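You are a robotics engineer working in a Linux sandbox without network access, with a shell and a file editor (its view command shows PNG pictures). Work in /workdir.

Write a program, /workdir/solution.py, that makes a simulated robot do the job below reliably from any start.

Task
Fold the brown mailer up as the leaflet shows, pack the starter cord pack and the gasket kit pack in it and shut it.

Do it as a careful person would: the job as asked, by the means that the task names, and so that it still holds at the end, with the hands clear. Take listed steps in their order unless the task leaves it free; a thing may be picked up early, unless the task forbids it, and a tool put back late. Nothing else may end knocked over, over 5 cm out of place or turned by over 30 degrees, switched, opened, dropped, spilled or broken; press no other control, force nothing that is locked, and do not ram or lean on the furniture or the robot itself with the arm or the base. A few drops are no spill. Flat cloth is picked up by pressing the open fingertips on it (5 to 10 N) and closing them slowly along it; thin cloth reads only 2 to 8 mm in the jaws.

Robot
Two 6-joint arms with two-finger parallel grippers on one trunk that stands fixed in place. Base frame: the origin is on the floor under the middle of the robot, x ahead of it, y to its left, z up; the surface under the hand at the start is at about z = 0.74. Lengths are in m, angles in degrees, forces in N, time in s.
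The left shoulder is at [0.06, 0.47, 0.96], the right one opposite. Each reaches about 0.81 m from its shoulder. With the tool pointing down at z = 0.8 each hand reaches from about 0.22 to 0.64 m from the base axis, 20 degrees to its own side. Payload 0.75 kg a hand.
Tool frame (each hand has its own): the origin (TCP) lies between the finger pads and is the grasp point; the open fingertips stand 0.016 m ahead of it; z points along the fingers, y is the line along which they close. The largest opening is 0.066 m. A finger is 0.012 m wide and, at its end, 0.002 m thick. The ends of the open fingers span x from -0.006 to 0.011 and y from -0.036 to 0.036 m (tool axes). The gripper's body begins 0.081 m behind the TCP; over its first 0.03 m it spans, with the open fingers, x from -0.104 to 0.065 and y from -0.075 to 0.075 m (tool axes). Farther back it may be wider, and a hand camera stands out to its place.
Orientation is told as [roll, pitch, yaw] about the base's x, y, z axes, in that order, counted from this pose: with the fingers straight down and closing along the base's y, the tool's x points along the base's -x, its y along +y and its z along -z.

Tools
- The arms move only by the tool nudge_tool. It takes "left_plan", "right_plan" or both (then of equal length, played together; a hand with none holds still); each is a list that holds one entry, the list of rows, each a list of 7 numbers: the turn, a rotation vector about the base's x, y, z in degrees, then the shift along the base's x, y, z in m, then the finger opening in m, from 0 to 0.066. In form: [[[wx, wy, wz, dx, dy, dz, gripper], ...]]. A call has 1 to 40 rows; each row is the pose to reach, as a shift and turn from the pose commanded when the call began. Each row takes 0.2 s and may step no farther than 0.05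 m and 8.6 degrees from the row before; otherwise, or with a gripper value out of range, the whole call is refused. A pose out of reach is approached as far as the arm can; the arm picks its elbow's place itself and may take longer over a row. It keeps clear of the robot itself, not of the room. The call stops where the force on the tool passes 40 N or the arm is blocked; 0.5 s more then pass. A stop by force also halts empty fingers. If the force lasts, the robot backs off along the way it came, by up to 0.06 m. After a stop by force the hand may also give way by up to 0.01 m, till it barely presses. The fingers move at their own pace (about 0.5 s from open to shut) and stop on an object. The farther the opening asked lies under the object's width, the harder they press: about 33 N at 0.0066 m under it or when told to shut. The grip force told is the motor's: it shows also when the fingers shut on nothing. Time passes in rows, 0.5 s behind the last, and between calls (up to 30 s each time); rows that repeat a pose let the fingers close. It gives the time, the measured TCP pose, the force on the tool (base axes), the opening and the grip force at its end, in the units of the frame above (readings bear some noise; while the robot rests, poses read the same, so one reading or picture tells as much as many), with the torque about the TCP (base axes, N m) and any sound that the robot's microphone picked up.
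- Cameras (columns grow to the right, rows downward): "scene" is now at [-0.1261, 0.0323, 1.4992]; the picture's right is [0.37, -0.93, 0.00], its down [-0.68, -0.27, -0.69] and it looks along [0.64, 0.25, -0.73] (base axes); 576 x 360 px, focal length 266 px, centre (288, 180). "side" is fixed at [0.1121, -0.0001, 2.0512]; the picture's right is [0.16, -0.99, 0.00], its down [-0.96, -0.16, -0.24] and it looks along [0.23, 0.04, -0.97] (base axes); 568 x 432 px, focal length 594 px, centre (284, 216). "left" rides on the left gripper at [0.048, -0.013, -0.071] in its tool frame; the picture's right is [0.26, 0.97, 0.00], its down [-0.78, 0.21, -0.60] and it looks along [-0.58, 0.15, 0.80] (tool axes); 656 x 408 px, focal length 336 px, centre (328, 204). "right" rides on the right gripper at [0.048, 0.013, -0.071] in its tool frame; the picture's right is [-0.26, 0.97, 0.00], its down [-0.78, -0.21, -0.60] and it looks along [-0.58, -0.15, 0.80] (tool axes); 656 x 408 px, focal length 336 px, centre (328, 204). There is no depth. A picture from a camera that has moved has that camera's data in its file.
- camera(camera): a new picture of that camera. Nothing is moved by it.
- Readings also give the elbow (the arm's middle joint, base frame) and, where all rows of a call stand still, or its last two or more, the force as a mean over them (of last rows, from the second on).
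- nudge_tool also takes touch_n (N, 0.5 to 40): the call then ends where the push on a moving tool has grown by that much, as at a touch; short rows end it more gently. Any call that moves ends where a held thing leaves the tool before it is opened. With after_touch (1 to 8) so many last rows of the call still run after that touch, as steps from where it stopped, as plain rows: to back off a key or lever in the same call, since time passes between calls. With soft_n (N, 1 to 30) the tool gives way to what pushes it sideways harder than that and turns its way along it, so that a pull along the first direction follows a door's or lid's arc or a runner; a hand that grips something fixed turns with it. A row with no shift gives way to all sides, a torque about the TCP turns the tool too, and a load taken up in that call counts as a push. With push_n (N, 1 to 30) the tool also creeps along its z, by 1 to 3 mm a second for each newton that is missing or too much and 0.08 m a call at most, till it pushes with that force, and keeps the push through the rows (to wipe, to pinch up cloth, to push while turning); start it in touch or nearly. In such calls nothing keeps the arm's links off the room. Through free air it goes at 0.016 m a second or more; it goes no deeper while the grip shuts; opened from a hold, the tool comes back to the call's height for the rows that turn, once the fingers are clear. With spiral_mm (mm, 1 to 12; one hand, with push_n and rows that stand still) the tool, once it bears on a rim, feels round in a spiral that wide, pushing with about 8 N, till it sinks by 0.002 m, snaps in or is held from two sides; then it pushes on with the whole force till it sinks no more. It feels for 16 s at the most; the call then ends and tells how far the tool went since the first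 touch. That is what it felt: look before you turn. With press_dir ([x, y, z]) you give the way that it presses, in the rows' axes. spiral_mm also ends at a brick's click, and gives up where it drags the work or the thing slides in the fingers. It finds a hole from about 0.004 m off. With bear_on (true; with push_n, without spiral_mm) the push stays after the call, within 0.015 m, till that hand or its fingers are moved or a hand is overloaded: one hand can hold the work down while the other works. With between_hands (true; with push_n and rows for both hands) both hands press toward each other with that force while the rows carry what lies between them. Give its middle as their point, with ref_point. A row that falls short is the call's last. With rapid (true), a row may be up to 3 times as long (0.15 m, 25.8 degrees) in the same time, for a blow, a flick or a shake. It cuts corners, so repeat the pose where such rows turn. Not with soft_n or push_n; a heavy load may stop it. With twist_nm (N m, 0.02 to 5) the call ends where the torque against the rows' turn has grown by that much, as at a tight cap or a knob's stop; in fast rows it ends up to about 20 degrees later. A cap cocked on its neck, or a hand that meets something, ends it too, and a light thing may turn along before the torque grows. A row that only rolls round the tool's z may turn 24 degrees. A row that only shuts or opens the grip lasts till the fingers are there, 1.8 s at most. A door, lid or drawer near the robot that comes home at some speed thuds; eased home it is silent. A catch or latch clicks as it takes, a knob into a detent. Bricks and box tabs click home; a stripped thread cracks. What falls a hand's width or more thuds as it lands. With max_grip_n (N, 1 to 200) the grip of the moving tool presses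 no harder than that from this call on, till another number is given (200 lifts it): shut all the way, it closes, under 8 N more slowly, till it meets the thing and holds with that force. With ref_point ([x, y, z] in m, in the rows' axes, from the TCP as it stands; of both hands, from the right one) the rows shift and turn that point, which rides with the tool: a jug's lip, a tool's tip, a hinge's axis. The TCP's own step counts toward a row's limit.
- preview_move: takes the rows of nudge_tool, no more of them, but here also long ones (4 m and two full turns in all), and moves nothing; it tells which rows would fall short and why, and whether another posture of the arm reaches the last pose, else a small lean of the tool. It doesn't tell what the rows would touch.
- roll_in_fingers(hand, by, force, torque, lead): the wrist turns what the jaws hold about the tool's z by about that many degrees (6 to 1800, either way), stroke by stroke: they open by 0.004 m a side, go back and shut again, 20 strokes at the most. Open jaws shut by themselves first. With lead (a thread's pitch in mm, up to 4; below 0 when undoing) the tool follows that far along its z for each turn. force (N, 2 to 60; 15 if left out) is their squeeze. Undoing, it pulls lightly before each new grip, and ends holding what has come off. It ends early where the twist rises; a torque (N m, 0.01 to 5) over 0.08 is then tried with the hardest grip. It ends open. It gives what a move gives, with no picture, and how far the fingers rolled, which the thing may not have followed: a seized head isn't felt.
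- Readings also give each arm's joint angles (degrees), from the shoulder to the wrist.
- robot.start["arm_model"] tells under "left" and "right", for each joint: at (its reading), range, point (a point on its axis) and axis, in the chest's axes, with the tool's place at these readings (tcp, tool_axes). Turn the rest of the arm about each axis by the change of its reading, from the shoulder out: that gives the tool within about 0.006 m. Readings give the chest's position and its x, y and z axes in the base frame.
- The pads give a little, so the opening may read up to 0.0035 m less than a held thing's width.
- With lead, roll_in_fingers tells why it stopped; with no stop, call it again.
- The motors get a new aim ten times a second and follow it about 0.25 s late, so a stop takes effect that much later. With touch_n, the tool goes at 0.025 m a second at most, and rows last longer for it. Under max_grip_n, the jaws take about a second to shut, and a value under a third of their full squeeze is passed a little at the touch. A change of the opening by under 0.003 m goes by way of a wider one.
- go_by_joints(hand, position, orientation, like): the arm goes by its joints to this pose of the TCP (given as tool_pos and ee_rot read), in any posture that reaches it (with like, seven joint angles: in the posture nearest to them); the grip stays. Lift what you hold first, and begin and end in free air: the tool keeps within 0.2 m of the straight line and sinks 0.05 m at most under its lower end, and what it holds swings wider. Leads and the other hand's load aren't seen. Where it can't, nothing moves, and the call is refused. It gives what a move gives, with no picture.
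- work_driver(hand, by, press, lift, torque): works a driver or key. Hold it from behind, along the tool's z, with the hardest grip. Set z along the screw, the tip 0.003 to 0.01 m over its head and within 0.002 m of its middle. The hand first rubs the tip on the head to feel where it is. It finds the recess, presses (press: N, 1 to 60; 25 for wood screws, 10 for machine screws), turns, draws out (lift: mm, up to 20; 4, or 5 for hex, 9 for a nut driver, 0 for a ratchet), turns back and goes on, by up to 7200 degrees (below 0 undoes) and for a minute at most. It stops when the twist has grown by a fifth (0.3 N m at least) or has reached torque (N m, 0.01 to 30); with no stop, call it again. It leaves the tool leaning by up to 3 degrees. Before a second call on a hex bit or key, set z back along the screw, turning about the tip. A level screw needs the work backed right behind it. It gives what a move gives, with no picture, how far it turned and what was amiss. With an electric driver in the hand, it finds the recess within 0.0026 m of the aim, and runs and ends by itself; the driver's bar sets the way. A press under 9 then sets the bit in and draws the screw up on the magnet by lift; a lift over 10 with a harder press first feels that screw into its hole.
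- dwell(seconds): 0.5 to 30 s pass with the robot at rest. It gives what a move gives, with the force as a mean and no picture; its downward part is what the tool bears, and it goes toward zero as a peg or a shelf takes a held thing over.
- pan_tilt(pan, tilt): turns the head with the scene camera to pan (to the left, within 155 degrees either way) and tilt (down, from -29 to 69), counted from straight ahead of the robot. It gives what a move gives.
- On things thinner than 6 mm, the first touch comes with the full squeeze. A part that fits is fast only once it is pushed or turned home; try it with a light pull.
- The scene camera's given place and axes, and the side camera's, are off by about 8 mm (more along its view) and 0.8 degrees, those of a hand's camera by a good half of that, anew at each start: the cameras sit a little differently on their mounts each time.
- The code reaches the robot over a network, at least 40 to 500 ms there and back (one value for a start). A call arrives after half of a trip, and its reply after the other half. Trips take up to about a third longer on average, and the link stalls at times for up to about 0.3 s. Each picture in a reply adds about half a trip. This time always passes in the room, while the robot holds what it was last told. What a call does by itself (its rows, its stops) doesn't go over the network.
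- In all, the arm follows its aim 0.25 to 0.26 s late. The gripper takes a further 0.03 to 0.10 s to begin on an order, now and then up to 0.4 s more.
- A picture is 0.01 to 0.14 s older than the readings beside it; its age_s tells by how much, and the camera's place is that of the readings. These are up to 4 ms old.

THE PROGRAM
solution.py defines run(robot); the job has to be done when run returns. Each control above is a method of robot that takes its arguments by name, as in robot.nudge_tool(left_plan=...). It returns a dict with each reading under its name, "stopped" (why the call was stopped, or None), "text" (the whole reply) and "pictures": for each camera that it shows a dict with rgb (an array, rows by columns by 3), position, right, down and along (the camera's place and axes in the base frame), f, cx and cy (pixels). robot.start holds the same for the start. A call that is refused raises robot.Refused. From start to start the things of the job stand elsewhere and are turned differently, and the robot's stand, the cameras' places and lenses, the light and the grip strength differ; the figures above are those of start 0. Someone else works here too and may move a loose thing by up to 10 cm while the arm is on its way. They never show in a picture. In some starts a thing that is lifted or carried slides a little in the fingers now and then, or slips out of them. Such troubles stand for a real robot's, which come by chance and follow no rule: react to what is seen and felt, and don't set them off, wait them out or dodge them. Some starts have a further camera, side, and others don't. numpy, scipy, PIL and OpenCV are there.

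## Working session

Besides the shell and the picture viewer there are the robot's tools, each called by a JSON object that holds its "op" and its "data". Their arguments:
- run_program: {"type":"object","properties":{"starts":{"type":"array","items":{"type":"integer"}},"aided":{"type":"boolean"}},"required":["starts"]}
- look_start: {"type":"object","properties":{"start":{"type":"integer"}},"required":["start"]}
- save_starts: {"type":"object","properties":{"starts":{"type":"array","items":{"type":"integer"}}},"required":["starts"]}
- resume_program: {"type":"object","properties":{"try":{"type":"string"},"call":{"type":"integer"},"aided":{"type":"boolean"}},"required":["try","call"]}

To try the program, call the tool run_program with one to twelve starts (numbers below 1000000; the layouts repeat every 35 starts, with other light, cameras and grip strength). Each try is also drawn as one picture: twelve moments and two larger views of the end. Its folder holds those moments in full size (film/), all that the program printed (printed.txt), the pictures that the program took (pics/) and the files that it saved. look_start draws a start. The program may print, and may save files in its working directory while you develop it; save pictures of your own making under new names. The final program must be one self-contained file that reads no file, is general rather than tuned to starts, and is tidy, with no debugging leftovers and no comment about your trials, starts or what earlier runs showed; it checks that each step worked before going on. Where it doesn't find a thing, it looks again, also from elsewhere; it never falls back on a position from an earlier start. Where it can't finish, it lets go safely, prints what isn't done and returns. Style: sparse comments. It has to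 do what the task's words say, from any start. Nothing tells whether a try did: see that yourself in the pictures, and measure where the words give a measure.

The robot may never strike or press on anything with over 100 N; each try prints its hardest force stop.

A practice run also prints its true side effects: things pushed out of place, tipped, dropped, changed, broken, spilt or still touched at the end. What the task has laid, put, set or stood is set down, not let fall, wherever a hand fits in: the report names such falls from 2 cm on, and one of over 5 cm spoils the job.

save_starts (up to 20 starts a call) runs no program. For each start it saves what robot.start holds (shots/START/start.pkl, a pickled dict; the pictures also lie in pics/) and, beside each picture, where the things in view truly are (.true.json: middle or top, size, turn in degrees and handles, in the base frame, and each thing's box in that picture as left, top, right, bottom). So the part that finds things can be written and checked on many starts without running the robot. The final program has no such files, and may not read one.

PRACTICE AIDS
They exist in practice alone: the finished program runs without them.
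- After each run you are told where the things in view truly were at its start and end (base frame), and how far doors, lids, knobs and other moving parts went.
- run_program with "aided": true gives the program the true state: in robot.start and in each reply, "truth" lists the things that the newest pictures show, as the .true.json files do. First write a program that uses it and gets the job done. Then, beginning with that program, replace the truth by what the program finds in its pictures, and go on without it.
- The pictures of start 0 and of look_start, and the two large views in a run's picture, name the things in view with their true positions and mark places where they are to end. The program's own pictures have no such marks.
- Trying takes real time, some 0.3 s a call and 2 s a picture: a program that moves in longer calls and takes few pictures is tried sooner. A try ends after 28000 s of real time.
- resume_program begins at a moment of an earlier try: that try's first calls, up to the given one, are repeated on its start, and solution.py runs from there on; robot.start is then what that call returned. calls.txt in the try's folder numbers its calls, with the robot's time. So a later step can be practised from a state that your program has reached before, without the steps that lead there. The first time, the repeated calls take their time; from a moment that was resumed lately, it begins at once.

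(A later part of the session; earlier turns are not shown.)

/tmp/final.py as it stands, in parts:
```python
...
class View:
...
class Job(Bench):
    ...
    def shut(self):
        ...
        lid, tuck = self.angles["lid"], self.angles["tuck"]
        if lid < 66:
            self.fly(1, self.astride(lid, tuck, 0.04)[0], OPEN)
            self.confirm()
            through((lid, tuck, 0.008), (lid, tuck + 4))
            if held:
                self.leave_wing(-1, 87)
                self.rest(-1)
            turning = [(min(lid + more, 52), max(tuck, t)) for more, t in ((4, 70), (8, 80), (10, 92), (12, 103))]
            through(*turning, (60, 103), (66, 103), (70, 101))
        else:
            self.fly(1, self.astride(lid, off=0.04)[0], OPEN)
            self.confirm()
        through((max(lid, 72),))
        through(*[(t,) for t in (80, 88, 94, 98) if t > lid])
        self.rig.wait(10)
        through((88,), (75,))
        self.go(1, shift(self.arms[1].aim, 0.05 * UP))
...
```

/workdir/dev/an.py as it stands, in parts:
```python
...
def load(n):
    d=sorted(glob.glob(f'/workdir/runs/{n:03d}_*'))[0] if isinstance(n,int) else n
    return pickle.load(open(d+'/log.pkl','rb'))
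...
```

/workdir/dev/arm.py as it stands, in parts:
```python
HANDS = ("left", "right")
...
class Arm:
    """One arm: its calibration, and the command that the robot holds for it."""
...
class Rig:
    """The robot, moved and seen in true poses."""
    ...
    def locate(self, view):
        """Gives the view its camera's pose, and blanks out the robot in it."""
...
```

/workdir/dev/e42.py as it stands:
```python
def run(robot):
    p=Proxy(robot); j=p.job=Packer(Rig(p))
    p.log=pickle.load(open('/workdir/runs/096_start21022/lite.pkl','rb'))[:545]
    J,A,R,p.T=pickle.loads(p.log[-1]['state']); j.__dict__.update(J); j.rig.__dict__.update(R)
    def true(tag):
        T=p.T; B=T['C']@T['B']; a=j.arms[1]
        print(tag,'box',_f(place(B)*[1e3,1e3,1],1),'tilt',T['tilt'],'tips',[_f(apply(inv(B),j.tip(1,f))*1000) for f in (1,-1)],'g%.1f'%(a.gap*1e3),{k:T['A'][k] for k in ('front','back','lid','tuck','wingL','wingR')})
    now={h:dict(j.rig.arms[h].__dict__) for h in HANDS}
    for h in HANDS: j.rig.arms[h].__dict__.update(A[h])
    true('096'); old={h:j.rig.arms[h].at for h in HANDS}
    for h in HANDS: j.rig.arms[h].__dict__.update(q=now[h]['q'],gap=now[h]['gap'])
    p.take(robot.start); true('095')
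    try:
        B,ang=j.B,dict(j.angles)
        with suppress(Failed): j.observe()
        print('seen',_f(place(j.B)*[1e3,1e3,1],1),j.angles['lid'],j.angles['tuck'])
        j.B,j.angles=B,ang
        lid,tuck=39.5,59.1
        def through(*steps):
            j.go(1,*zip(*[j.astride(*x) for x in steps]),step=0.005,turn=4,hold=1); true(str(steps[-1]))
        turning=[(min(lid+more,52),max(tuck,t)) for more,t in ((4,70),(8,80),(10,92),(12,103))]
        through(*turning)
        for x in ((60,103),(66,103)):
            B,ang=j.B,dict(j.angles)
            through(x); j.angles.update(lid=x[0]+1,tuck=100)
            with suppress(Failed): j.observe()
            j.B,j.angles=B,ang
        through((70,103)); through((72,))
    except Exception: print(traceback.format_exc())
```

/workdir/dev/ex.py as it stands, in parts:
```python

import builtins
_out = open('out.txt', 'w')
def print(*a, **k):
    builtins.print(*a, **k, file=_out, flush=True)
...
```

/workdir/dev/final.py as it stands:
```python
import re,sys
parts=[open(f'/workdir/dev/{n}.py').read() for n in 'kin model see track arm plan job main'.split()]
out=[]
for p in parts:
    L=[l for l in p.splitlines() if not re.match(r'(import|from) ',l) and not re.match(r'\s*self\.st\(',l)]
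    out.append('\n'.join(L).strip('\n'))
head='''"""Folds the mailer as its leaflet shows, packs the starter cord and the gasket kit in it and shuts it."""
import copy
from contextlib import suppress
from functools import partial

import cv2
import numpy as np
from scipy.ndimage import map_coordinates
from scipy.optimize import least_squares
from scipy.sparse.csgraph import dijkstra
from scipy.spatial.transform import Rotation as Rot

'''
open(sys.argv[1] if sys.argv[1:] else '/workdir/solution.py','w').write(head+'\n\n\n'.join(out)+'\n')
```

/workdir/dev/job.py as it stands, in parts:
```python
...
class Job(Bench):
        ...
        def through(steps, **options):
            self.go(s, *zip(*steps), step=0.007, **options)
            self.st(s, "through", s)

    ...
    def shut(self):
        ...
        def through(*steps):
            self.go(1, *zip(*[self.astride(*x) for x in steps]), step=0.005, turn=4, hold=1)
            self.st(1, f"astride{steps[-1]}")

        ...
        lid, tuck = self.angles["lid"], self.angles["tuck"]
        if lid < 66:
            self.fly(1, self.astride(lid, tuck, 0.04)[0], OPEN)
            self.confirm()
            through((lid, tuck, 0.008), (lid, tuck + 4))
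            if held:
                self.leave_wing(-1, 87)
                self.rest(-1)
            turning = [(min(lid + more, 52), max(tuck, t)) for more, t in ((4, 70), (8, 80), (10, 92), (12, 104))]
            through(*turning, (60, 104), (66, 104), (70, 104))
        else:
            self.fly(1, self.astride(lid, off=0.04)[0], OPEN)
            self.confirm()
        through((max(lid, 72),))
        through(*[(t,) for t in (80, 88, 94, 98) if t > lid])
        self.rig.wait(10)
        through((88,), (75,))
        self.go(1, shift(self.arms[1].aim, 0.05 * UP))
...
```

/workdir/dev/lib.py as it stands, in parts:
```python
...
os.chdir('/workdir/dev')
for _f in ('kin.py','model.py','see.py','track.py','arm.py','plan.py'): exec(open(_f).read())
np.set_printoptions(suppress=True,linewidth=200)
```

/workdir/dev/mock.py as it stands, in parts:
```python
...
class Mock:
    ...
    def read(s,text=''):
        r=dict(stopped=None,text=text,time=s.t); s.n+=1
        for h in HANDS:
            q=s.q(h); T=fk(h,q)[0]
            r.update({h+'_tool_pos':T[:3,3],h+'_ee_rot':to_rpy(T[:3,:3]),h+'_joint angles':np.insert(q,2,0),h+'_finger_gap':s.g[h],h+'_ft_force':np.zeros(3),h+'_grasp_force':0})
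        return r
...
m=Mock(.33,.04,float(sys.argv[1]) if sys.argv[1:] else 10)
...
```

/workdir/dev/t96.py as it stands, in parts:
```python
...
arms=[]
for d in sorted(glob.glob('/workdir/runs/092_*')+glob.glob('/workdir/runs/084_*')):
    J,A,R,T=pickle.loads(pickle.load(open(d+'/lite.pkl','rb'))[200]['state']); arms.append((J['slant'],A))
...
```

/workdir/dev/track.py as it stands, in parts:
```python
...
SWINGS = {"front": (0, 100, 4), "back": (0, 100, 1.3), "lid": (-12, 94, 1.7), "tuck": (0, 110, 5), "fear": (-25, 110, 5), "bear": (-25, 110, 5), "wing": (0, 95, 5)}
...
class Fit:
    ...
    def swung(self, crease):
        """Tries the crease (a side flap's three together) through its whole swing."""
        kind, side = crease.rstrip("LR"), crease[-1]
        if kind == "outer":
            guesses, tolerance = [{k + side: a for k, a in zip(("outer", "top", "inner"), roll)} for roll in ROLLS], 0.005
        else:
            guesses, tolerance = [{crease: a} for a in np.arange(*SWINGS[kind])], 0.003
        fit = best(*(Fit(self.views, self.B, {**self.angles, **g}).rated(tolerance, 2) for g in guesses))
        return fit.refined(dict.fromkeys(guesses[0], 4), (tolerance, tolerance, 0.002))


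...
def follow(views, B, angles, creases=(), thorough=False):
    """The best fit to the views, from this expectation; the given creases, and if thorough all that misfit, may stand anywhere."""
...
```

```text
truly, parts that move: brown mailer left front ear turns from 90 (shut) to 0 (open) degrees: -0 at the start, -26 to 153.2 on the way, 89.5 at the end; brown mailer left outer wall turns from 90 (shut) to 0 (open) degrees: -0 at the start, -0 to 90.3 on the way, 89.6 at the end; brown mailer left wall top turns from 90 (shut) to 0 (open) degrees: 0 at the start, -1.3 to 97.7 on the way, 81.2 at the end; brown mailer left inner wall turns from 90 (shut) to 0 (open) degrees: 0 at the start, 0 to 109.9 on the way, 98.1 at the end; brown mailer front wall turns from 90 (shut) to 0 (open) degrees: 0 at the start, 0 to 145.4 on the way, 84.5 at the end; brown mailer left back ear turns from 90 (shut) to 0 (open) degrees: 0 at the start, -27.8 to 154.4 on the way, 89.5 at the end; brown mailer back wall turns from 90 (shut) to 0 (open) degrees: -0 at the start, -0 to 147.9 on the way, 90.2 at the end; brown mailer right front ear turns from 90 (shut) to 0 (open) degrees: -0 at the start, -20.5 to 152.2 on the way, 89.5 at the end
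The mailer is folded, packed and shut.

start 24525: the program ran to its end; ended at 970 s after 517 calls; force stops 0; side effects: none; picture: runs/098_start24525/film.png
truly, at the start (base frame, m): brown mailer middle [0.363, 0.096, 0.741], turned -112.0 degrees; starter cord pack middle [0.363, 0.385, 0.749], turned 155.0 degrees; brown mailer inside top [0.367, 0.094, 0.743], turned -112.0 degrees; gasket kit pack middle [0.511, -0.202, 0.749], turned -5.0 degrees; brown mailer left inner wall middle [0.437, 0.275, 0.741], turned to 0.0 degrees (shut 90.0, open 0.0); brown mailer left wall top middle [0.424, 0.244, 0.741], turned to 0.0 degrees (shut 90.0, open 0.0); brown mailer left front ear middle [0.327, 0.235, 0.741], turned to -0.0 degrees (shut 90.0, open 0.0); brown mailer left outer wall middle [0.411, 0.211, 0.741], turned to -0.0 degrees (shut 90.0, open 0.0); brown mailer left back ear middle [0.487, 0.169, 0.741], turned to 0.0 degrees (shut 90.0, open 0.0); brown mailer right wall top middle [0.303, -0.052, 0.741], turned to 0.0 degrees (shut 90.0, open 0.0); brown mailer right inner wall middle [0.29, -0.084, 0.741], turned to 0.0 degrees (shut 90.0, open 0.0); brown mailer right outer wall middle [0.316, -0.02, 0.741], turned to -0.0 degrees (shut 90.0, open 0.0); brown mailer front wall middle [0.282, 0.129, 0.741], turned to 0.0 degrees (shut 90.0, open 0.0); brown mailer right front ear middle [0.24, 0.022, 0.741], turned to -0.0 degrees (shut 90.0, open 0.0); brown mailer right back ear middle [0.4, -0.044, 0.741], turned to 0.0 degrees (shut 90.0, open 0.0); brown mailer left lid wing middle [0.565, 0.127, 0.741], turned to 0.0 degrees (shut 90.0, open 0.0)
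truly, at the end (base frame, m): brown mailer middle [0.395, 0.003, 0.741], turned -90.0 degrees; starter cord pack middle [0.397, 0.037, 0.752], turned 0.0 degrees; brown mailer inside top [0.399, 0.003, 0.743], turned -90.0 degrees; gasket kit pack middle [0.401, -0.029, 0.752], turned 0.0 degrees; brown mailer left wall top middle [0.395, 0.093, 0.805], turned to 80.0 degrees (shut 90.0, open 0.0); brown mailer right wall top middle [0.395, -0.087, 0.805], turned to 79.9 degrees (shut 90.0, open 0.0); brown mailer left front ear middle [0.362, 0.093, 0.773], turned to 89.5 degrees (shut 90.0, open 0.0); brown mailer left outer wall middle [0.395, 0.096, 0.773], turned to 89.6 degrees (shut 90.0, open 0.0); brown mailer left lid wing middle [0.398, 0.085, 0.779], turned to 89.0 degrees (shut 90.0, open 0.0); brown mailer left inner wall middle [0.395, 0.089, 0.775], turned to 99.3 degrees (shut 90.0, open 0.0); brown mailer right front ear middle [0.361, -0.087, 0.773], turned to 89.5 degrees (shut 90.0, open 0.0); brown mailer right outer wall middle [0.395, -0.091, 0.773], turned to 89.6 degrees (shut 90.0, open 0.0); brown mailer right lid wing middle [0.398, -0.08, 0.779], turned to 89.0 degrees (shut 90.0, open 0.0); brown mailer right inner wall middle [0.395, -0.084, 0.775], turned to 99.4 degrees (shut 90.0, open 0.0); brown mailer left back ear middle [0.427, 0.093, 0.772], turned to 89.5 degrees (shut 90.0, open 0.0); brown mailer right back ear middle [0.426, -0.087, 0.772], turned to 89.5 degrees (shut 90.0, open 0.0)
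truly, parts that move: brown mailer left inner wall turns from 90 (shut) to 0 (open) degrees: 0 at the start, 0 to 112.5 on the way, 99.3 at the end; brown mailer left wall top turns from 90 (shut) to 0 (open) degrees: 0 at the start, -0.2 to 96.9 on the way, 80 at the end; brown mailer left front ear turns from 90 (shut) to 0 (open) degrees: -0 at the start, -26.5 to 153.2 on the way, 89.5 at the end; brown mailer left outer wall turns from 90 (shut) to 0 (open) degrees: -0 at the start, -0 to 90.1 on the way, 89.6 at the end; brown mailer left back ear turns from 90 (shut) to 0 (open) degrees: 0 at the start, -27.8 to 154 on the way, 89.5 at the end; brown mailer right wall top turns from 90 (shut) to 0 (open) degrees: 0 at the start, 0 to 97.2 on the way, 79.9 at the end; brown mailer right inner wall turns from 90 (shut) to 0 (open) degrees: 0 at the start, 0 to 112.6 on the way, 99.4 at the end; brown mailer right outer wall turns from 90 (shut) to 0 (open) degrees: -0 at the start, -0 to 90.3 on the way, 89.6 at the end
The mailer is folded, packed and shut.

start 24528: the program ran to its end; ended at 1020 s after 521 calls; force stops 0; side effects: none; picture: runs/098_start24528/film.png
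truly, at the start (base frame, m): brown mailer middle [0.333, 0.07, 0.741], turned -90.0 degrees; starter cord pack middle [0.493, 0.505, 0.749], turned -25.0 degrees; brown mailer inside top [0.337, 0.07, 0.743], turned -90.0 degrees; gasket kit pack middle [0.544, -0.234, 0.749], turned 119.0 degrees; brown mailer left inner wall middle [0.334, 0.264, 0.741], turned to 0.0 degrees (shut 90.0, open 0.0); brown mailer left wall top middle [0.334, 0.229, 0.741], turned to 0.0 degrees (shut 90.0, open 0.0); brown mailer left outer wall middle [0.334, 0.195, 0.741], turned to -0.0 degrees (shut 90.0, open 0.0); brown mailer left back ear middle [0.42, 0.184, 0.741], turned to 0.0 degrees (shut 90.0, open 0.0); brown mailer right outer wall middle [0.332, -0.055, 0.741], turned to -0.0 degrees (shut 90.0, open 0.0); brown mailer right front ear middle [0.246, -0.045, 0.741], turned to -0.0 degrees (shut 90.0, open 0.0); brown mailer right wall top middle [0.332, -0.09, 0.741], turned to 0.0 degrees (shut 90.0, open 0.0); brown mailer right inner wall middle [0.332, -0.125, 0.741], turned to 0.0 degrees (shut 90.0, open 0.0); brown mailer left lid wing middle [0.508, 0.174, 0.741], turned to 0.0 degrees (shut 90.0, open 0.0); brown mailer front wall middle [0.245, 0.07, 0.741], turned to 0.0 degrees (shut 90.0, open 0.0); brown mailer left front ear middle [0.247, 0.185, 0.741], turned to -0.0 degrees (shut 90.0, open 0.0); brown mailer right back ear middle [0.419, -0.046, 0.741], turned to 0.0 degrees (shut 90.0, open 0.0)
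truly, at the end (base frame, m): brown mailer middle [0.395, 0.007, 0.741], turned -91.0 degrees; starter cord pack middle [0.398, 0.041, 0.752], turned 179.0 degrees; brown mailer inside top [0.399, 0.007, 0.743], turned -91.0 degrees; gasket kit pack middle [0.4, -0.025, 0.752], turned 179.0 degrees; brown mailer left wall top middle [0.396, 0.097, 0.805], turned to 80.2 degrees (shut 90.0, open 0.0); brown mailer right wall top middle [0.394, -0.083, 0.805], turned to 80.1 degrees (shut 90.0, open 0.0); brown mailer left front ear middle [0.362, 0.098, 0.774], turned to 89.5 degrees (shut 90.0, open 0.0); brown mailer left outer wall middle [0.396, 0.101, 0.773], turned to 89.6 degrees (shut 90.0, open 0.0); brown mailer left lid wing middle [0.398, 0.09, 0.779], turned to 89.1 degrees (shut 90.0, open 0.0); brown mailer left inner wall middle [0.396, 0.094, 0.775], turned to 99.0 degrees (shut 90.0, open 0.0); brown mailer right front ear middle [0.36, -0.083, 0.774], turned to 89.5 degrees (shut 90.0, open 0.0); brown mailer right outer wall middle [0.394, -0.086, 0.773], turned to 89.6 degrees (shut 90.0, open 0.0); brown mailer right lid wing middle [0.397, -0.075, 0.779], turned to 89.0 degrees (shut 90.0, open 0.0); brown mailer left back ear middle [0.428, 0.097, 0.772], turned to 89.5 degrees (shut 90.0, open 0.0); brown mailer right inner wall middle [0.394, -0.079, 0.775], turned to 99.1 degrees (shut 90.0, open 0.0); brown mailer right back ear middle [0.426, -0.083, 0.772], turned to 89.5 degrees (shut 90.0, open 0.0)
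truly, parts that move: brown mailer left inner wall turns from 90 (shut) to 0 (open) degrees: 0 at the start, 0 to 108.3 on the way, 99 at the end; brown mailer left wall top turns from 90 (shut) to 0 (open) degrees: 0 at the start, 0 to 96.9 on the way, 80.2 at the end; brown mailer left outer wall turns from 90 (shut) to 0 (open) degrees: -0 at the start, -0 to 90 on the way, 89.6 at the end; brown mailer left back ear turns from 90 (shut) to 0 (open) degrees: 0 at the start, -21.3 to 154.1 on the way, 89.5 at the end; brown mailer right outer wall turns from 90 (shut) to 0 (open) degrees: -0 at the start, -0 to 90.4 on the way, 89.6 at the end; brown mailer right front ear turns from 90 (shut) to 0 (open) degrees: -0 at the start, -17.6 to 152.4 on the way, 89.5 at the end; brown mailer right wall top turns from 90 (shut) to 0 (open) degrees: 0 at the start, 0 to 89.8 on the way, 80.1 at the end; brown mailer right inner wall turns from 90 (shut) to 0 (open) degrees: 0 at the start, 0 to 109.1 on the way, 99.1 at the end
The mailer is folded, packed and shut.

start 24532: the program ran to its end; ended at 1087 s after 581 calls; force stops 1, the hardest at 40 N; side effects: none; picture: runs/098_start24532/film.png
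truly, at the start (base frame, m): brown mailer middle [0.381, -0.068, 0.741], turned -107.0 degrees; starter cord pack middle [0.585, 0.338, 0.749], turned -153.0 degrees; brown mailer inside top [0.385, -0.069, 0.743], turned -107.0 degrees; gasket kit pack middle [0.435, -0.305, 0.749], turned 108.0 degrees; brown mailer right back ear middle [0.431, -0.203, 0.741], turned to 0.0 degrees (shut 90.0, open 0.0); brown mailer left front ear middle [0.331, 0.067, 0.741], turned to -0.0 degrees (shut 90.0, open 0.0); brown mailer right lid wing middle [0.518, -0.219, 0.741], turned to 0.0 degrees (shut 90.0, open 0.0); brown mailer right wall top middle [0.335, -0.221, 0.741], turned to 0.0 degrees (shut 90.0, open 0.0); brown mailer right inner wall middle [0.325, -0.254, 0.741], turned to 0.0 degrees (shut 90.0, open 0.0); brown mailer left outer wall middle [0.417, 0.052, 0.741], turned to -0.0 degrees (shut 90.0, open 0.0); brown mailer left wall top middle [0.427, 0.085, 0.741], turned to 0.0 degrees (shut 90.0, open 0.0); brown mailer right outer wall middle [0.345, -0.187, 0.741], turned to -0.0 degrees (shut 90.0, open 0.0); brown mailer left inner wall middle [0.437, 0.118, 0.741], turned to 0.0 degrees (shut 90.0, open 0.0); brown mailer front wall middle [0.297, -0.042, 0.741], turned to 0.0 degrees (shut 90.0, open 0.0); brown mailer back wall middle [0.465, -0.093, 0.741], turned to -0.0 degrees (shut 90.0, open 0.0); brown mailer left back ear middle [0.497, 0.017, 0.741], turned to 0.0 degrees (shut 90.0, open 0.0)
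truly, at the end (base frame, m): brown mailer middle [0.397, 0.001, 0.741], turned -91.0 degrees; starter cord pack middle [0.401, 0.034, 0.752], turned -1.0 degrees; brown mailer inside top [0.401, 0.001, 0.743], turned -91.0 degrees; gasket kit pack middle [0.401, -0.03, 0.752], turned 180.0 degrees; brown mailer right wall top middle [0.395, -0.089, 0.805], turned to 79.9 degrees (shut 90.0, open 0.0); brown mailer left wall top middle [0.398, 0.092, 0.805], turned to 80.6 degrees (shut 90.0, open 0.0); brown mailer right front ear middle [0.362, -0.088, 0.773], turned to 89.5 degrees (shut 90.0, open 0.0); brown mailer right outer wall middle [0.395, -0.092, 0.773], turned to 89.6 degrees (shut 90.0, open 0.0); brown mailer left front ear middle [0.365, 0.092, 0.773], turned to 89.5 degrees (shut 90.0, open 0.0); brown mailer left outer wall middle [0.398, 0.095, 0.773], turned to 89.6 degrees (shut 90.0, open 0.0); brown mailer right lid wing middle [0.399, -0.081, 0.779], turned to 89.0 degrees (shut 90.0, open 0.0); brown mailer right inner wall middle [0.395, -0.085, 0.775], turned to 99.4 degrees (shut 90.0, open 0.0); brown mailer left lid wing middle [0.402, 0.084, 0.779], turned to 89.0 degrees (shut 90.0, open 0.0); brown mailer left inner wall middle [0.398, 0.088, 0.775], turned to 98.7 degrees (shut 90.0, open 0.0); brown mailer right back ear middle [0.427, -0.089, 0.772], turned to 89.5 degrees (shut 90.0, open 0.0); brown mailer left back ear middle [0.43, 0.091, 0.772], turned to 89.5 degrees (shut 90.0, open 0.0)
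truly, parts that move: brown mailer right back ear turns from 90 (shut) to 0 (open) degrees: 0 at the start, -26.5 to 154.8 on the way, 89.5 at the end; brown mailer left front ear turns from 90 (shut) to 0 (open) degrees: -0 at the start, -25.1 to 153.2 on the way, 89.5 at the end; brown mailer right lid wing turns from 90 (shut) to 0 (open) degrees: 0 at the start, 0 to 100.7 on the way, 89 at the end; brown mailer right wall top turns from 90 (shut) to 0 (open) degrees: 0 at the start, 0 to 97.7 on the way, 79.9 at the end; brown mailer right inner wall turns from 90 (shut) to 0 (open) degrees: 0 at the start, 0 to 109.9 on the way, 99.4 at the end; brown mailer left outer wall turns from 90 (shut) to 0 (open) degrees: -0 at the start, -0 to 90.1 on the way, 89.6 at the end; brown mailer left wall top turns from 90 (shut) to 0 (open) degrees: 0 at the start, -1.4 to 97.8 on the way, 80.6 at the end; brown mailer right outer wall turns from 90 (shut) to 0 (open) degrees: -0 at the start, -0 to 90.4 on the way, 89.6 at the end
Trying again: the left hand was stopped
The mailer is folded, packed and shut.

start 24534: the program ran to its end; ended at 1259 s after 566 calls; force stops 2, the hardest at 51 N; side effects: none; picture: runs/098_start24534/film.png
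truly, at the start (base frame, m): brown mailer middle [0.282, 0.045, 0.741], turned -113.0 degrees; starter cord pack middle [0.517, 0.321, 0.749], turned -3.0 degrees; brown mailer inside top [0.286, 0.044, 0.743], turned -113.0 degrees; gasket kit pack middle [0.509, -0.209, 0.749], turned 61.0 degrees; brown mailer right back ear middle [0.318, -0.094, 0.741], turned to 0.0 degrees (shut 90.0, open 0.0); brown mailer left inner wall middle [0.357, 0.225, 0.741], turned to 0.0 degrees (shut 90.0, open 0.0); brown mailer left wall top middle [0.344, 0.193, 0.741], turned to 0.0 degrees (shut 90.0, open 0.0); brown mailer right lid wing middle [0.403, -0.119, 0.741], turned to 0.0 degrees (shut 90.0, open 0.0); brown mailer back wall middle [0.364, 0.012, 0.741], turned to -0.0 degrees (shut 90.0, open 0.0); brown mailer left outer wall middle [0.33, 0.161, 0.741], turned to -0.0 degrees (shut 90.0, open 0.0); brown mailer lid middle [0.443, -0.022, 0.741], turned to -0.0 degrees (shut 90.0, open 0.0); brown mailer right outer wall middle [0.234, -0.07, 0.741], turned to -0.0 degrees (shut 90.0, open 0.0); brown mailer left back ear middle [0.406, 0.118, 0.741], turned to 0.0 degrees (shut 90.0, open 0.0); brown mailer left front ear middle [0.246, 0.185, 0.741], turned to -0.0 degrees (shut 90.0, open 0.0); brown mailer right wall top middle [0.221, -0.102, 0.741], turned to 0.0 degrees (shut 90.0, open 0.0); brown mailer right inner wall middle [0.207, -0.134, 0.741], turned to 0.0 degrees (shut 90.0, open 0.0)
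truly, at the end (base frame, m): brown mailer middle [0.403, 0.004, 0.741], turned -91.0 degrees; starter cord pack middle [0.406, 0.037, 0.752], turned 179.0 degrees; gasket kit pack middle [0.407, -0.028, 0.752], turned 179.0 degrees; brown mailer left wall top middle [0.404, 0.094, 0.805], turned to 80.2 degrees (shut 90.0, open 0.0); brown mailer right wall top middle [0.402, -0.086, 0.805], turned to 79.0 degrees (shut 90.0, open 0.0); brown mailer left front ear middle [0.369, 0.095, 0.774], turned to 89.5 degrees (shut 90.0, open 0.0); brown mailer right front ear middle [0.367, -0.086, 0.774], turned to 89.5 degrees (shut 90.0, open 0.0); brown mailer left outer wall middle [0.404, 0.098, 0.773], turned to 89.6 degrees (shut 90.0, open 0.0); brown mailer right outer wall middle [0.402, -0.089, 0.773], turned to 89.6 degrees (shut 90.0, open 0.0); brown mailer left lid wing middle [0.406, 0.087, 0.779], turned to 89.0 degrees (shut 90.0, open 0.0); brown mailer left inner wall middle [0.404, 0.091, 0.775], turned to 99.0 degrees (shut 90.0, open 0.0); brown mailer right lid wing middle [0.404, -0.078, 0.779], turned to 89.0 degrees (shut 90.0, open 0.0); brown mailer right inner wall middle [0.402, -0.082, 0.775], turned to 100.3 degrees (shut 90.0, open 0.0); brown mailer left back ear middle [0.435, 0.094, 0.771], turned to 89.5 degrees (shut 90.0, open 0.0); brown mailer right back ear middle [0.433, -0.086, 0.771], turned to 89.5 degrees (shut 90.0, open 0.0); brown mailer lid middle [0.404, 0.004, 0.802], turned to 92.1 degrees (shut 90.0, open 0.0)
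truly, parts that move: brown mailer right back ear turns from 90 (shut) to 0 (open) degrees: 0 at the start, -27.8 to 153.8 on the way, 89.5 at the end; brown mailer left inner wall turns from 90 (shut) to 0 (open) degrees: 0 at the start, -0.4 to 110.1 on the way, 99 at the end; brown mailer left wall top turns from 90 (shut) to 0 (open) degrees: 0 at the start, -1 to 97.9 on the way, 80.2 at the end; brown mailer right lid wing turns from 90 (shut) to 0 (open) degrees: 0 at the start, -0.1 to 97 on the way, 89 at the end; brown mailer back wall turns from 90 (shut) to 0 (open) degrees: -0 at the start, -0 to 147.4 on the way, 90.4 at the end; brown mailer left outer wall turns from 90 (shut) to 0 (open) degrees: -0 at the start, -0.1 to 90.3 on the way, 89.6 at the end; brown mailer lid turns from 90 (shut) to 0 (open) degrees: -0 at the start, -0.9 to 92.1 on the way, 92.1 at the end; brown mailer right outer wall turns from 90 (shut) to 0 (open) degrees: -0 at the start, -0.2 to 91.6 on the way, 89.6 at the end
Trying again: the side didn't roll over
Trying again: the side didn't roll over
The mailer is folded, packed and shut.
```

```bash
cd /workdir/dev; python3 ends.py 098; python3 - <<'E'
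import glob
for d in sorted(glob.glob('/workdir/runs/098*'))+['/workdir/runs/095_start21022','/workdir/runs/095_start21013']:
    L=[l.split() for l in open(d+'/calls.txt') if l[0].isdigit()]
    t=[float(l[1]) for l in L]; n=[l[3] for l in L]
    g=max(i for i in range(len(L)) if n[i]=='go_by_joints')
    print(d[-5:],' '.join(f'{n[i][0]}{t[i]-t[i-1]:.1f}' for i in range(g-4,min(g+22,len(L)))),len(L)-g)
E
sed -n 72,75p job.py; cat ends.py | head -8; sed -n 103,130p arm.py; sed -n '/^class View/,/def outline/p' see.py | head -30
```

```text
24500 n0.8 n1.3 n4.7 g1.3 g0.8 n1.2 n1.0 n3.6 n0.9 d1.1 c0.1 c0.1 c0.2 n5.1 d1.1 c0.1 c0.2 c0.2 n2.9 n2.8 d10.6 n2.2 n1.0 n2.3 n0.7 d1.2 25
24503 n2.9 n1.4 n1.4 g2.3 g3.7 n0.8 n1.3 n5.0 n2.6 n2.9 d10.6 n2.2 n1.1 n2.2 n0.8 d1.2 c0.1 c0.2 c0.2 15
24505 n0.8 n1.3 n4.6 g0.8 g0.8 n1.1 n1.0 n2.6 n0.8 d1.1 c0.0 c0.1 c0.2 n4.6 d1.0 c0.1 c0.1 c0.2 n2.8 n2.8 d10.6 n2.2 n1.0 n1.9 n0.8 d1.1 25
24508 n3.3 n1.8 n1.7 g2.7 g3.9 n1.1 n1.6 n4.9 n2.7 n3.2 d10.9 n2.5 n1.3 n2.3 n1.1 d1.4 c0.4 c0.6 c0.6 15
24510 n3.4 n1.4 n1.3 g2.3 g3.7 n0.8 n1.3 n4.4 n2.4 n2.8 d10.6 n2.1 n1.0 n2.0 n0.8 d1.1 c0.1 c0.1 c0.2 n5.7 d1.1 c0.1 c0.1 c0.2 n3.6 n2.8 79
24516 n2.8 n1.3 n1.4 g2.3 g3.6 n0.7 n1.3 n5.1 n2.4 n2.8 d10.5 n2.2 n1.0 n2.2 n0.8 d1.1 c0.1 c0.1 c0.1 15
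24519 n3.5 n1.6 n1.6 g2.5 g3.8 n0.9 n1.5 n5.3 n2.5 n3.0 d10.8 n2.3 n1.2 n2.2 n1.0 d1.2 c0.3 c0.4 c0.4 n5.7 d1.2 c0.3 c0.4 c0.5 n3.8 n3.0 31
24522 n3.7 n1.6 n1.6 g2.6 g3.9 n1.2 n1.5 n5.1 n3.0 n3.0 d10.8 n2.5 n1.3 n2.4 n1.0 d1.5 c0.3 c0.4 c0.6 15
24525 n2.9 n1.4 n1.3 g2.3 g3.6 n0.9 n1.3 n4.9 n2.5 n2.8 d10.5 n2.2 n1.0 n2.0 n0.8 d1.1 c0.1 c0.1 c0.1 15
24528 n2.9 n1.4 n1.5 g2.3 g3.8 n0.8 n1.4 n5.4 n2.7 n2.8 d10.7 n2.2 n1.1 n2.0 n0.9 d1.1 c0.2 c0.2 c0.3 15
24532 n2.9 n1.4 n1.4 g2.3 g3.7 n0.8 n1.4 n4.6 n2.4 n2.8 d10.7 n2.2 n1.0 n2.1 n0.8 d1.1 c0.1 c0.2 c0.2 15
24534 n3.3 n1.7 n1.8 g2.5 g4.0 n1.1 n1.6 n5.5 n2.6 n3.1 d10.9 n2.5 n1.3 n2.3 n1.2 d1.4 c0.4 c0.6 c0.9 15
21022 n3.0 n1.4 n1.5 g2.4 g3.7 n0.9 n0.8 n4.7 n2.4 n2.9 d10.6 n2.3 n1.0 n2.3 n0.9 d1.1 c0.2 c0.2 c0.2 n6.2 d1.1 c0.2 c0.2 c0.2 n3.5 n2.9 79
21013 n0.9 n1.3 n5.1 g0.9 g0.8 n1.3 n1.0 n2.7 n0.8 d1.1 c0.2 c0.1 c0.3 n4.7 d1.1 c0.2 c0.2 c0.2 n3.0 n2.9 d10.6 n2.3 n1.0 n2.2 n0.8 d1.1 25
    def go(self, s, poses, grip=None, **options):
        if self.rig.move(**{NAME[s]: poses}, grip=None if grip is None else {NAME[s]: grip}, **options):
            raise Failed(f"the {NAME[s]} hand was stopped")

import sys,glob,cv2,numpy as np,json
tiles=[]
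for d in sorted(glob.glob(f'/workdir/runs/{sys.argv[1]}_*')):
    row=[]
    for cam,half in (('scene',45),('left',85)):
        f=sorted(glob.glob(f'{d}/pics/*_{cam}.png'))[-1]; im=cv2.imread(f); j=json.load(open(f[:-3]+'json'))
        P=np.array([0.392,0.003,0.78])-j['position']; z=P@j['along']
        u,v=int(j['cx']+j['f']*(P@j['right'])/z),int(j['cy']+j['f']*(P@j['down'])/z)
    def look(self, *cameras):
        self.wait(0.5)
        views = [View(self.robot.camera(camera=c)["pictures"][c], self.white.get(c)) for c in cameras]
        for camera, view in zip(cameras, views):
            self.white[camera], view.camera = view.white, camera
            view.postures = {h: (a.q, a.gap) for h, a in self.arms.items()}
        return [self.locate(view) for view in views]

    def locate(self, view):
        """Gives the view its camera's pose, and blanks out the robot in it."""
        if view.camera in HANDS:
            view.pose = self.arms[view.camera].true(view.postures[view.camera][0]) @ self.arms[view.camera].mount
        elif self.scene is not None:
            view.pose = self.scene
        view.home, view.hidden[:] = view.pose, 0
        for h, (q, gap) in view.postures.items():
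            for s in (1, -1):
                view.paint(view.hidden, apply(self.arms[h].true(q), (FINGER_HULL + [0, gap / 2, 0]) * [1, s, 1]))
            centres, radii = spheres(self.arms[h], q, gap, jaws=False)
            Y = apply(inv(view.pose), centres[0])
            for y, uv, r in zip(Y, view.project(Y), radii):
                if h != view.camera and y[2] > 2 * r and np.abs(uv).max() < 2000:
                    cv2.circle(view.hidden, tuple(map(int, uv)), int(1.15 * view.f * r * np.linalg.norm(y) / y[2] ** 2), 1, -1)
        if view.camera not in HANDS:
            view.paint(view.hidden, np.array([(x, y, PLATE[1]) for x in (0.05, PLATE[0]) for y in (-0.7, 0.7)]))
        view.hidden = cv2.dilate(view.hidden, np.ones((7, 7) if view.camera in HANDS else (3, 3), np.uint8))
        return view

class View:
    def __init__(self, pic, white=None):
        self.f, self.c = pic["f"], np.array([pic["cx"], pic["cy"]]) - 0.5
        self.pose = pose(pic["position"], Rot.from_matrix(np.column_stack([pic["right"], pic["down"], pic["along"]])).as_matrix())
        rgb = cv2.GaussianBlur(np.asarray(pic["rgb"], np.float32), (0, 0), 0.7)
        self.grey = rgb.mean(2)
        self.hidden = np.zeros(self.grey.shape, np.uint8)
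        self.white = self.table_colour(rgb) if white is None else white
        R, G, B = (rgb / self.white).transpose(2, 0, 1)
        glare = np.clip((rgb[..., 0] - 232) / 20, 0, 1)
        self.tint = {"card": np.clip((R - B) / (R + B + 30) / 0.16 + 0.7 * glare, 0, 1),
                     1: np.clip((G - np.maximum(R, B)) / (G + 30) / 0.2, 0, 1), -1: np.clip((B - R) / (B + 30) / 0.35, 0, 1)}
        self.shade = np.log(self.grey + 20) + np.maximum(self.grey - 185, 0) / 120
        self.sharp = {"card": (R - 0.8 * B) / (cv2.blur(R, (15, 15)) + 30) / 0.35,
                      1: (G - R) / (cv2.blur(G, (9, 9)) + 30) / 0.3, -1: (B - R) / (cv2.blur(B, (9, 9)) + 30) / 0.4}

    def table_colour(self, rgb):
        spots = np.mgrid[0.25:0.56:0.01, -0.3:0.55:0.01, TABLE:1].reshape(3, -1).T
        uv = self.pixels(spots)
        u, v = uv[self.clear(uv)].astype(int).T
        colours = rgb[v, u] / self.grey[v, u, None].clip(1)
        colours = colours[(self.grey[v, u] > 60) & (rgb[v, u, 0] < 240)]
        if len(colours) < 20:
            return np.ones(3, np.float32)
        order = np.argsort(colours[:, 0] - colours[:, 2])
        return np.median(colours[order[len(order) // 10:len(order) // 2]], 0).astype(np.float32)

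    def project(self, Y):
        return Y[..., :2] / np.maximum(Y[..., 2:], 1e-3) * self.f + self.c
```

View /tmp/ends.png

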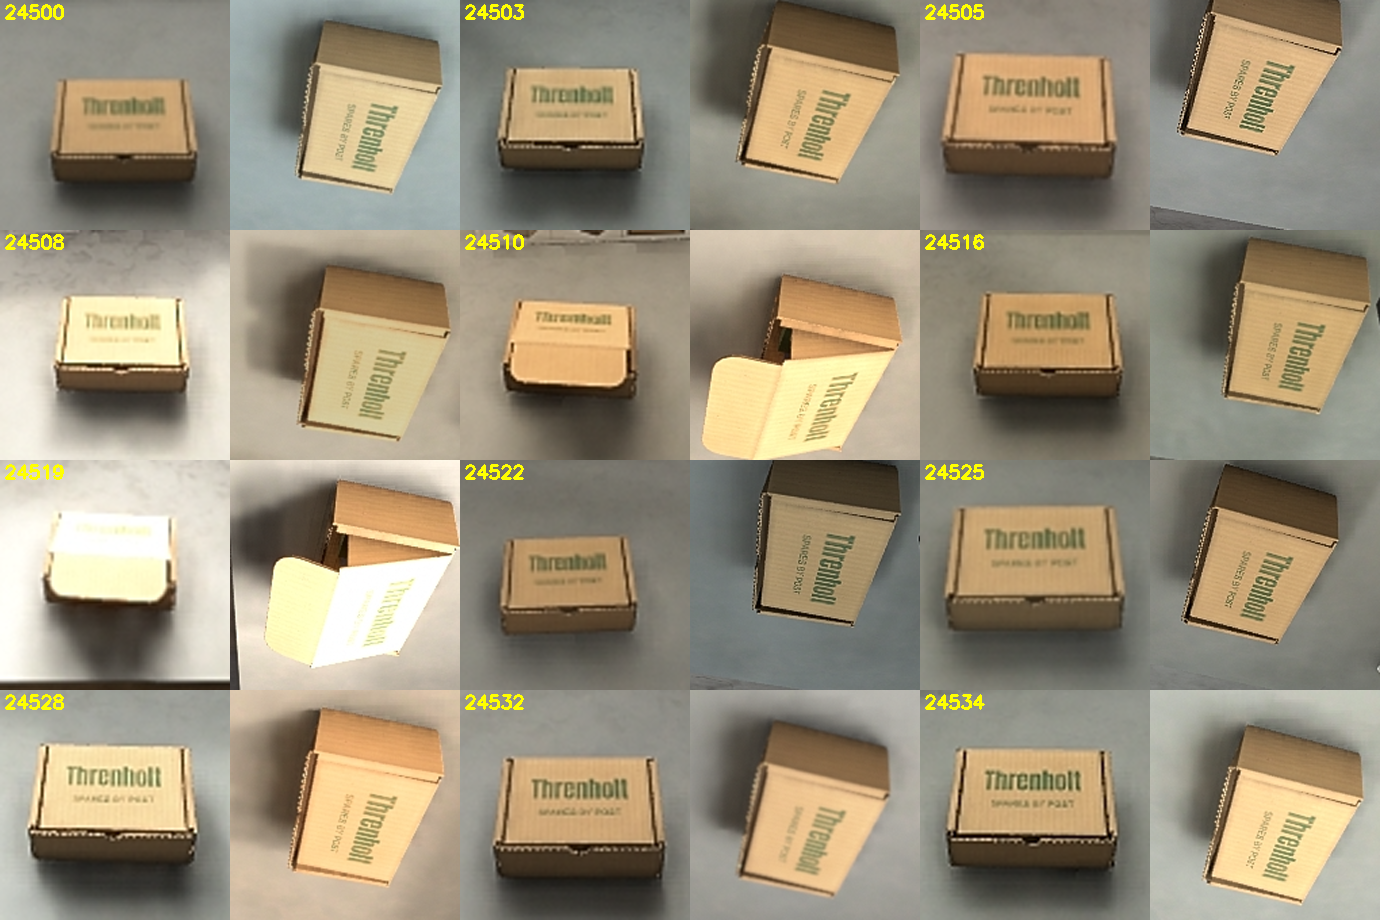

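```bash
cd /workdir/dev; cp ../keep/dev_095/arm.py arm.py; python3 - <<'E'
j=open('job.py').read()
b='''((4, 70), (8, 80), (10, 92), (12, 103))]
            through(*turning, (60, 103), (66, 103), (70, 101))'''
a='''((4, 70), (8, 80), (10, 92), (12, 104))]
            through(*turning, (60, 104), (66, 104), (70, 104))'''
assert a in j; open('job.py','w').write(j.replace(a,b))
t=open('track.py').read()
a='guesses, tolerance = [{crease: a} for a in np.arange(*SWINGS[kind])], 0.003'
b='guesses, tolerance = [{crease: a} for a in np.arange(*SWINGS[kind])] + UNTUCKED * (kind == "lid"), 0.003'
assert a in t; t=t.replace(a,b)
t=t.replace('\nROLLS = ','\nUNTUCKED = [{"lid": lid, "tuck": slope - lid} for lid in range(60, 82, 2) for slope in (96, 102)]\nROLLS = ')
open('track.py','w').write(t)
E
python3 final.py; cp ../solution.py ../keep/final_099.py; mkdir -p ../keep/dev_099; cp {kin,model,see,track,arm,plan,job,main,dev}.py ../keep/dev_099/
cat > t100.py <<'E'
import sys,pickle,glob; sys.path.insert(0,'/workdir')
from solution import *
import solution,io
class U(pickle.Unpickler):
    def find_class(s,m,n): return getattr(solution,n) if hasattr(solution,n) and not m.startswith(('numpy','builtins')) else super().find_class(m,n)
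for d in sorted(glob.glob('/workdir/runs/096_*'))+sorted(glob.glob('/workdir/runs/084_*')):
    try:
        log=pickle.load(open(d+'/lite.pkl','rb')); P={}
        for f in sorted(glob.glob(d+'/pics*.pkl'))[-2:]: P.update(pickle.load(open(f,'rb')))
        J,A,R,T=U(io.BytesIO(log[-1]['before'])).load()
        rig=Rig.__new__(Rig); rig.__dict__.update(R); rig.arms={h:Arm(h) for h in HANDS}
        for h in HANDS: rig.arms[h].__dict__.update(A[h])
        V=[]
        for i in range(len(log)-3,len(log)):
            c=log[i]['cam']; v=View({**P[i],'rgb':cv2.imdecode(P[i]['rgb'],1)},rig.white.get(c)); v.camera=c; v.postures={h:(a.q,a.gap) for h,a in rig.arms.items()}; V.append(rig.locate(v))
        f=follow(V,J['B'],J['angles'],('lid','wingL','wingR')); print(d[-14:],round(f.share,2),round(f.angles['lid']),round(f.angles['tuck']),flush=True)
    except Exception as e: print(d[-14:],repr(e)[:80],flush=True)
E
export OMP_NUM_THREADS=1; (timeout 60 python3 t100.py &  timeout 100 python3 mock.py | tail -2; wait); diff ../keep/final_095.py ../solution.py; md5sum ../solution.py
```

```text
096_start17505 0.85 94 86
096_start21022 0.87 93 86
084_start10502 0.68 93 86
084_start20005 0.81 93 86
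084_start20013 0.7 94 86
084_start20046 0.84 93 86
084_start20084 0.79 89 86
084_start20085 0.75 94 86
084_start20105 0.87 89 86
084_start20117 0.68 94 86
The mailer is folded, packed and shut.
mock 691 calls 1079 s sim, 71 s real
396a397
> UNTUCKED = [{"lid": lid, "tuck": slope - lid} for lid in range(60, 82, 2) for slope in (96, 102)]
482c483
<             guesses, tolerance = [{crease: a} for a in np.arange(*SWINGS[kind])], 0.003
---
>             guesses, tolerance = [{crease: a} for a in np.arange(*SWINGS[kind])] + UNTUCKED * (kind == "lid"), 0.003
1334c1335
<         """Of these poses at a pack, the one that leaves the hand room and little to roll, and that room."""
---
>         """Of these poses at a pack, the one that leaves the hand room, little to roll and the wrist off its stop, and that room."""
1340c1341
<                 rated.append((abs(q[5] + 120) - 2e4 * min(free, 0.002), free, T))
---
>                 rated.append((abs(q[5] + 120) + 150 * (abs(q[5]) > 166) - 2e4 * min(free, 0.002), free, T))
fd0a50f12d4e31dbcb0d809978df61b6  ../solution.py
```

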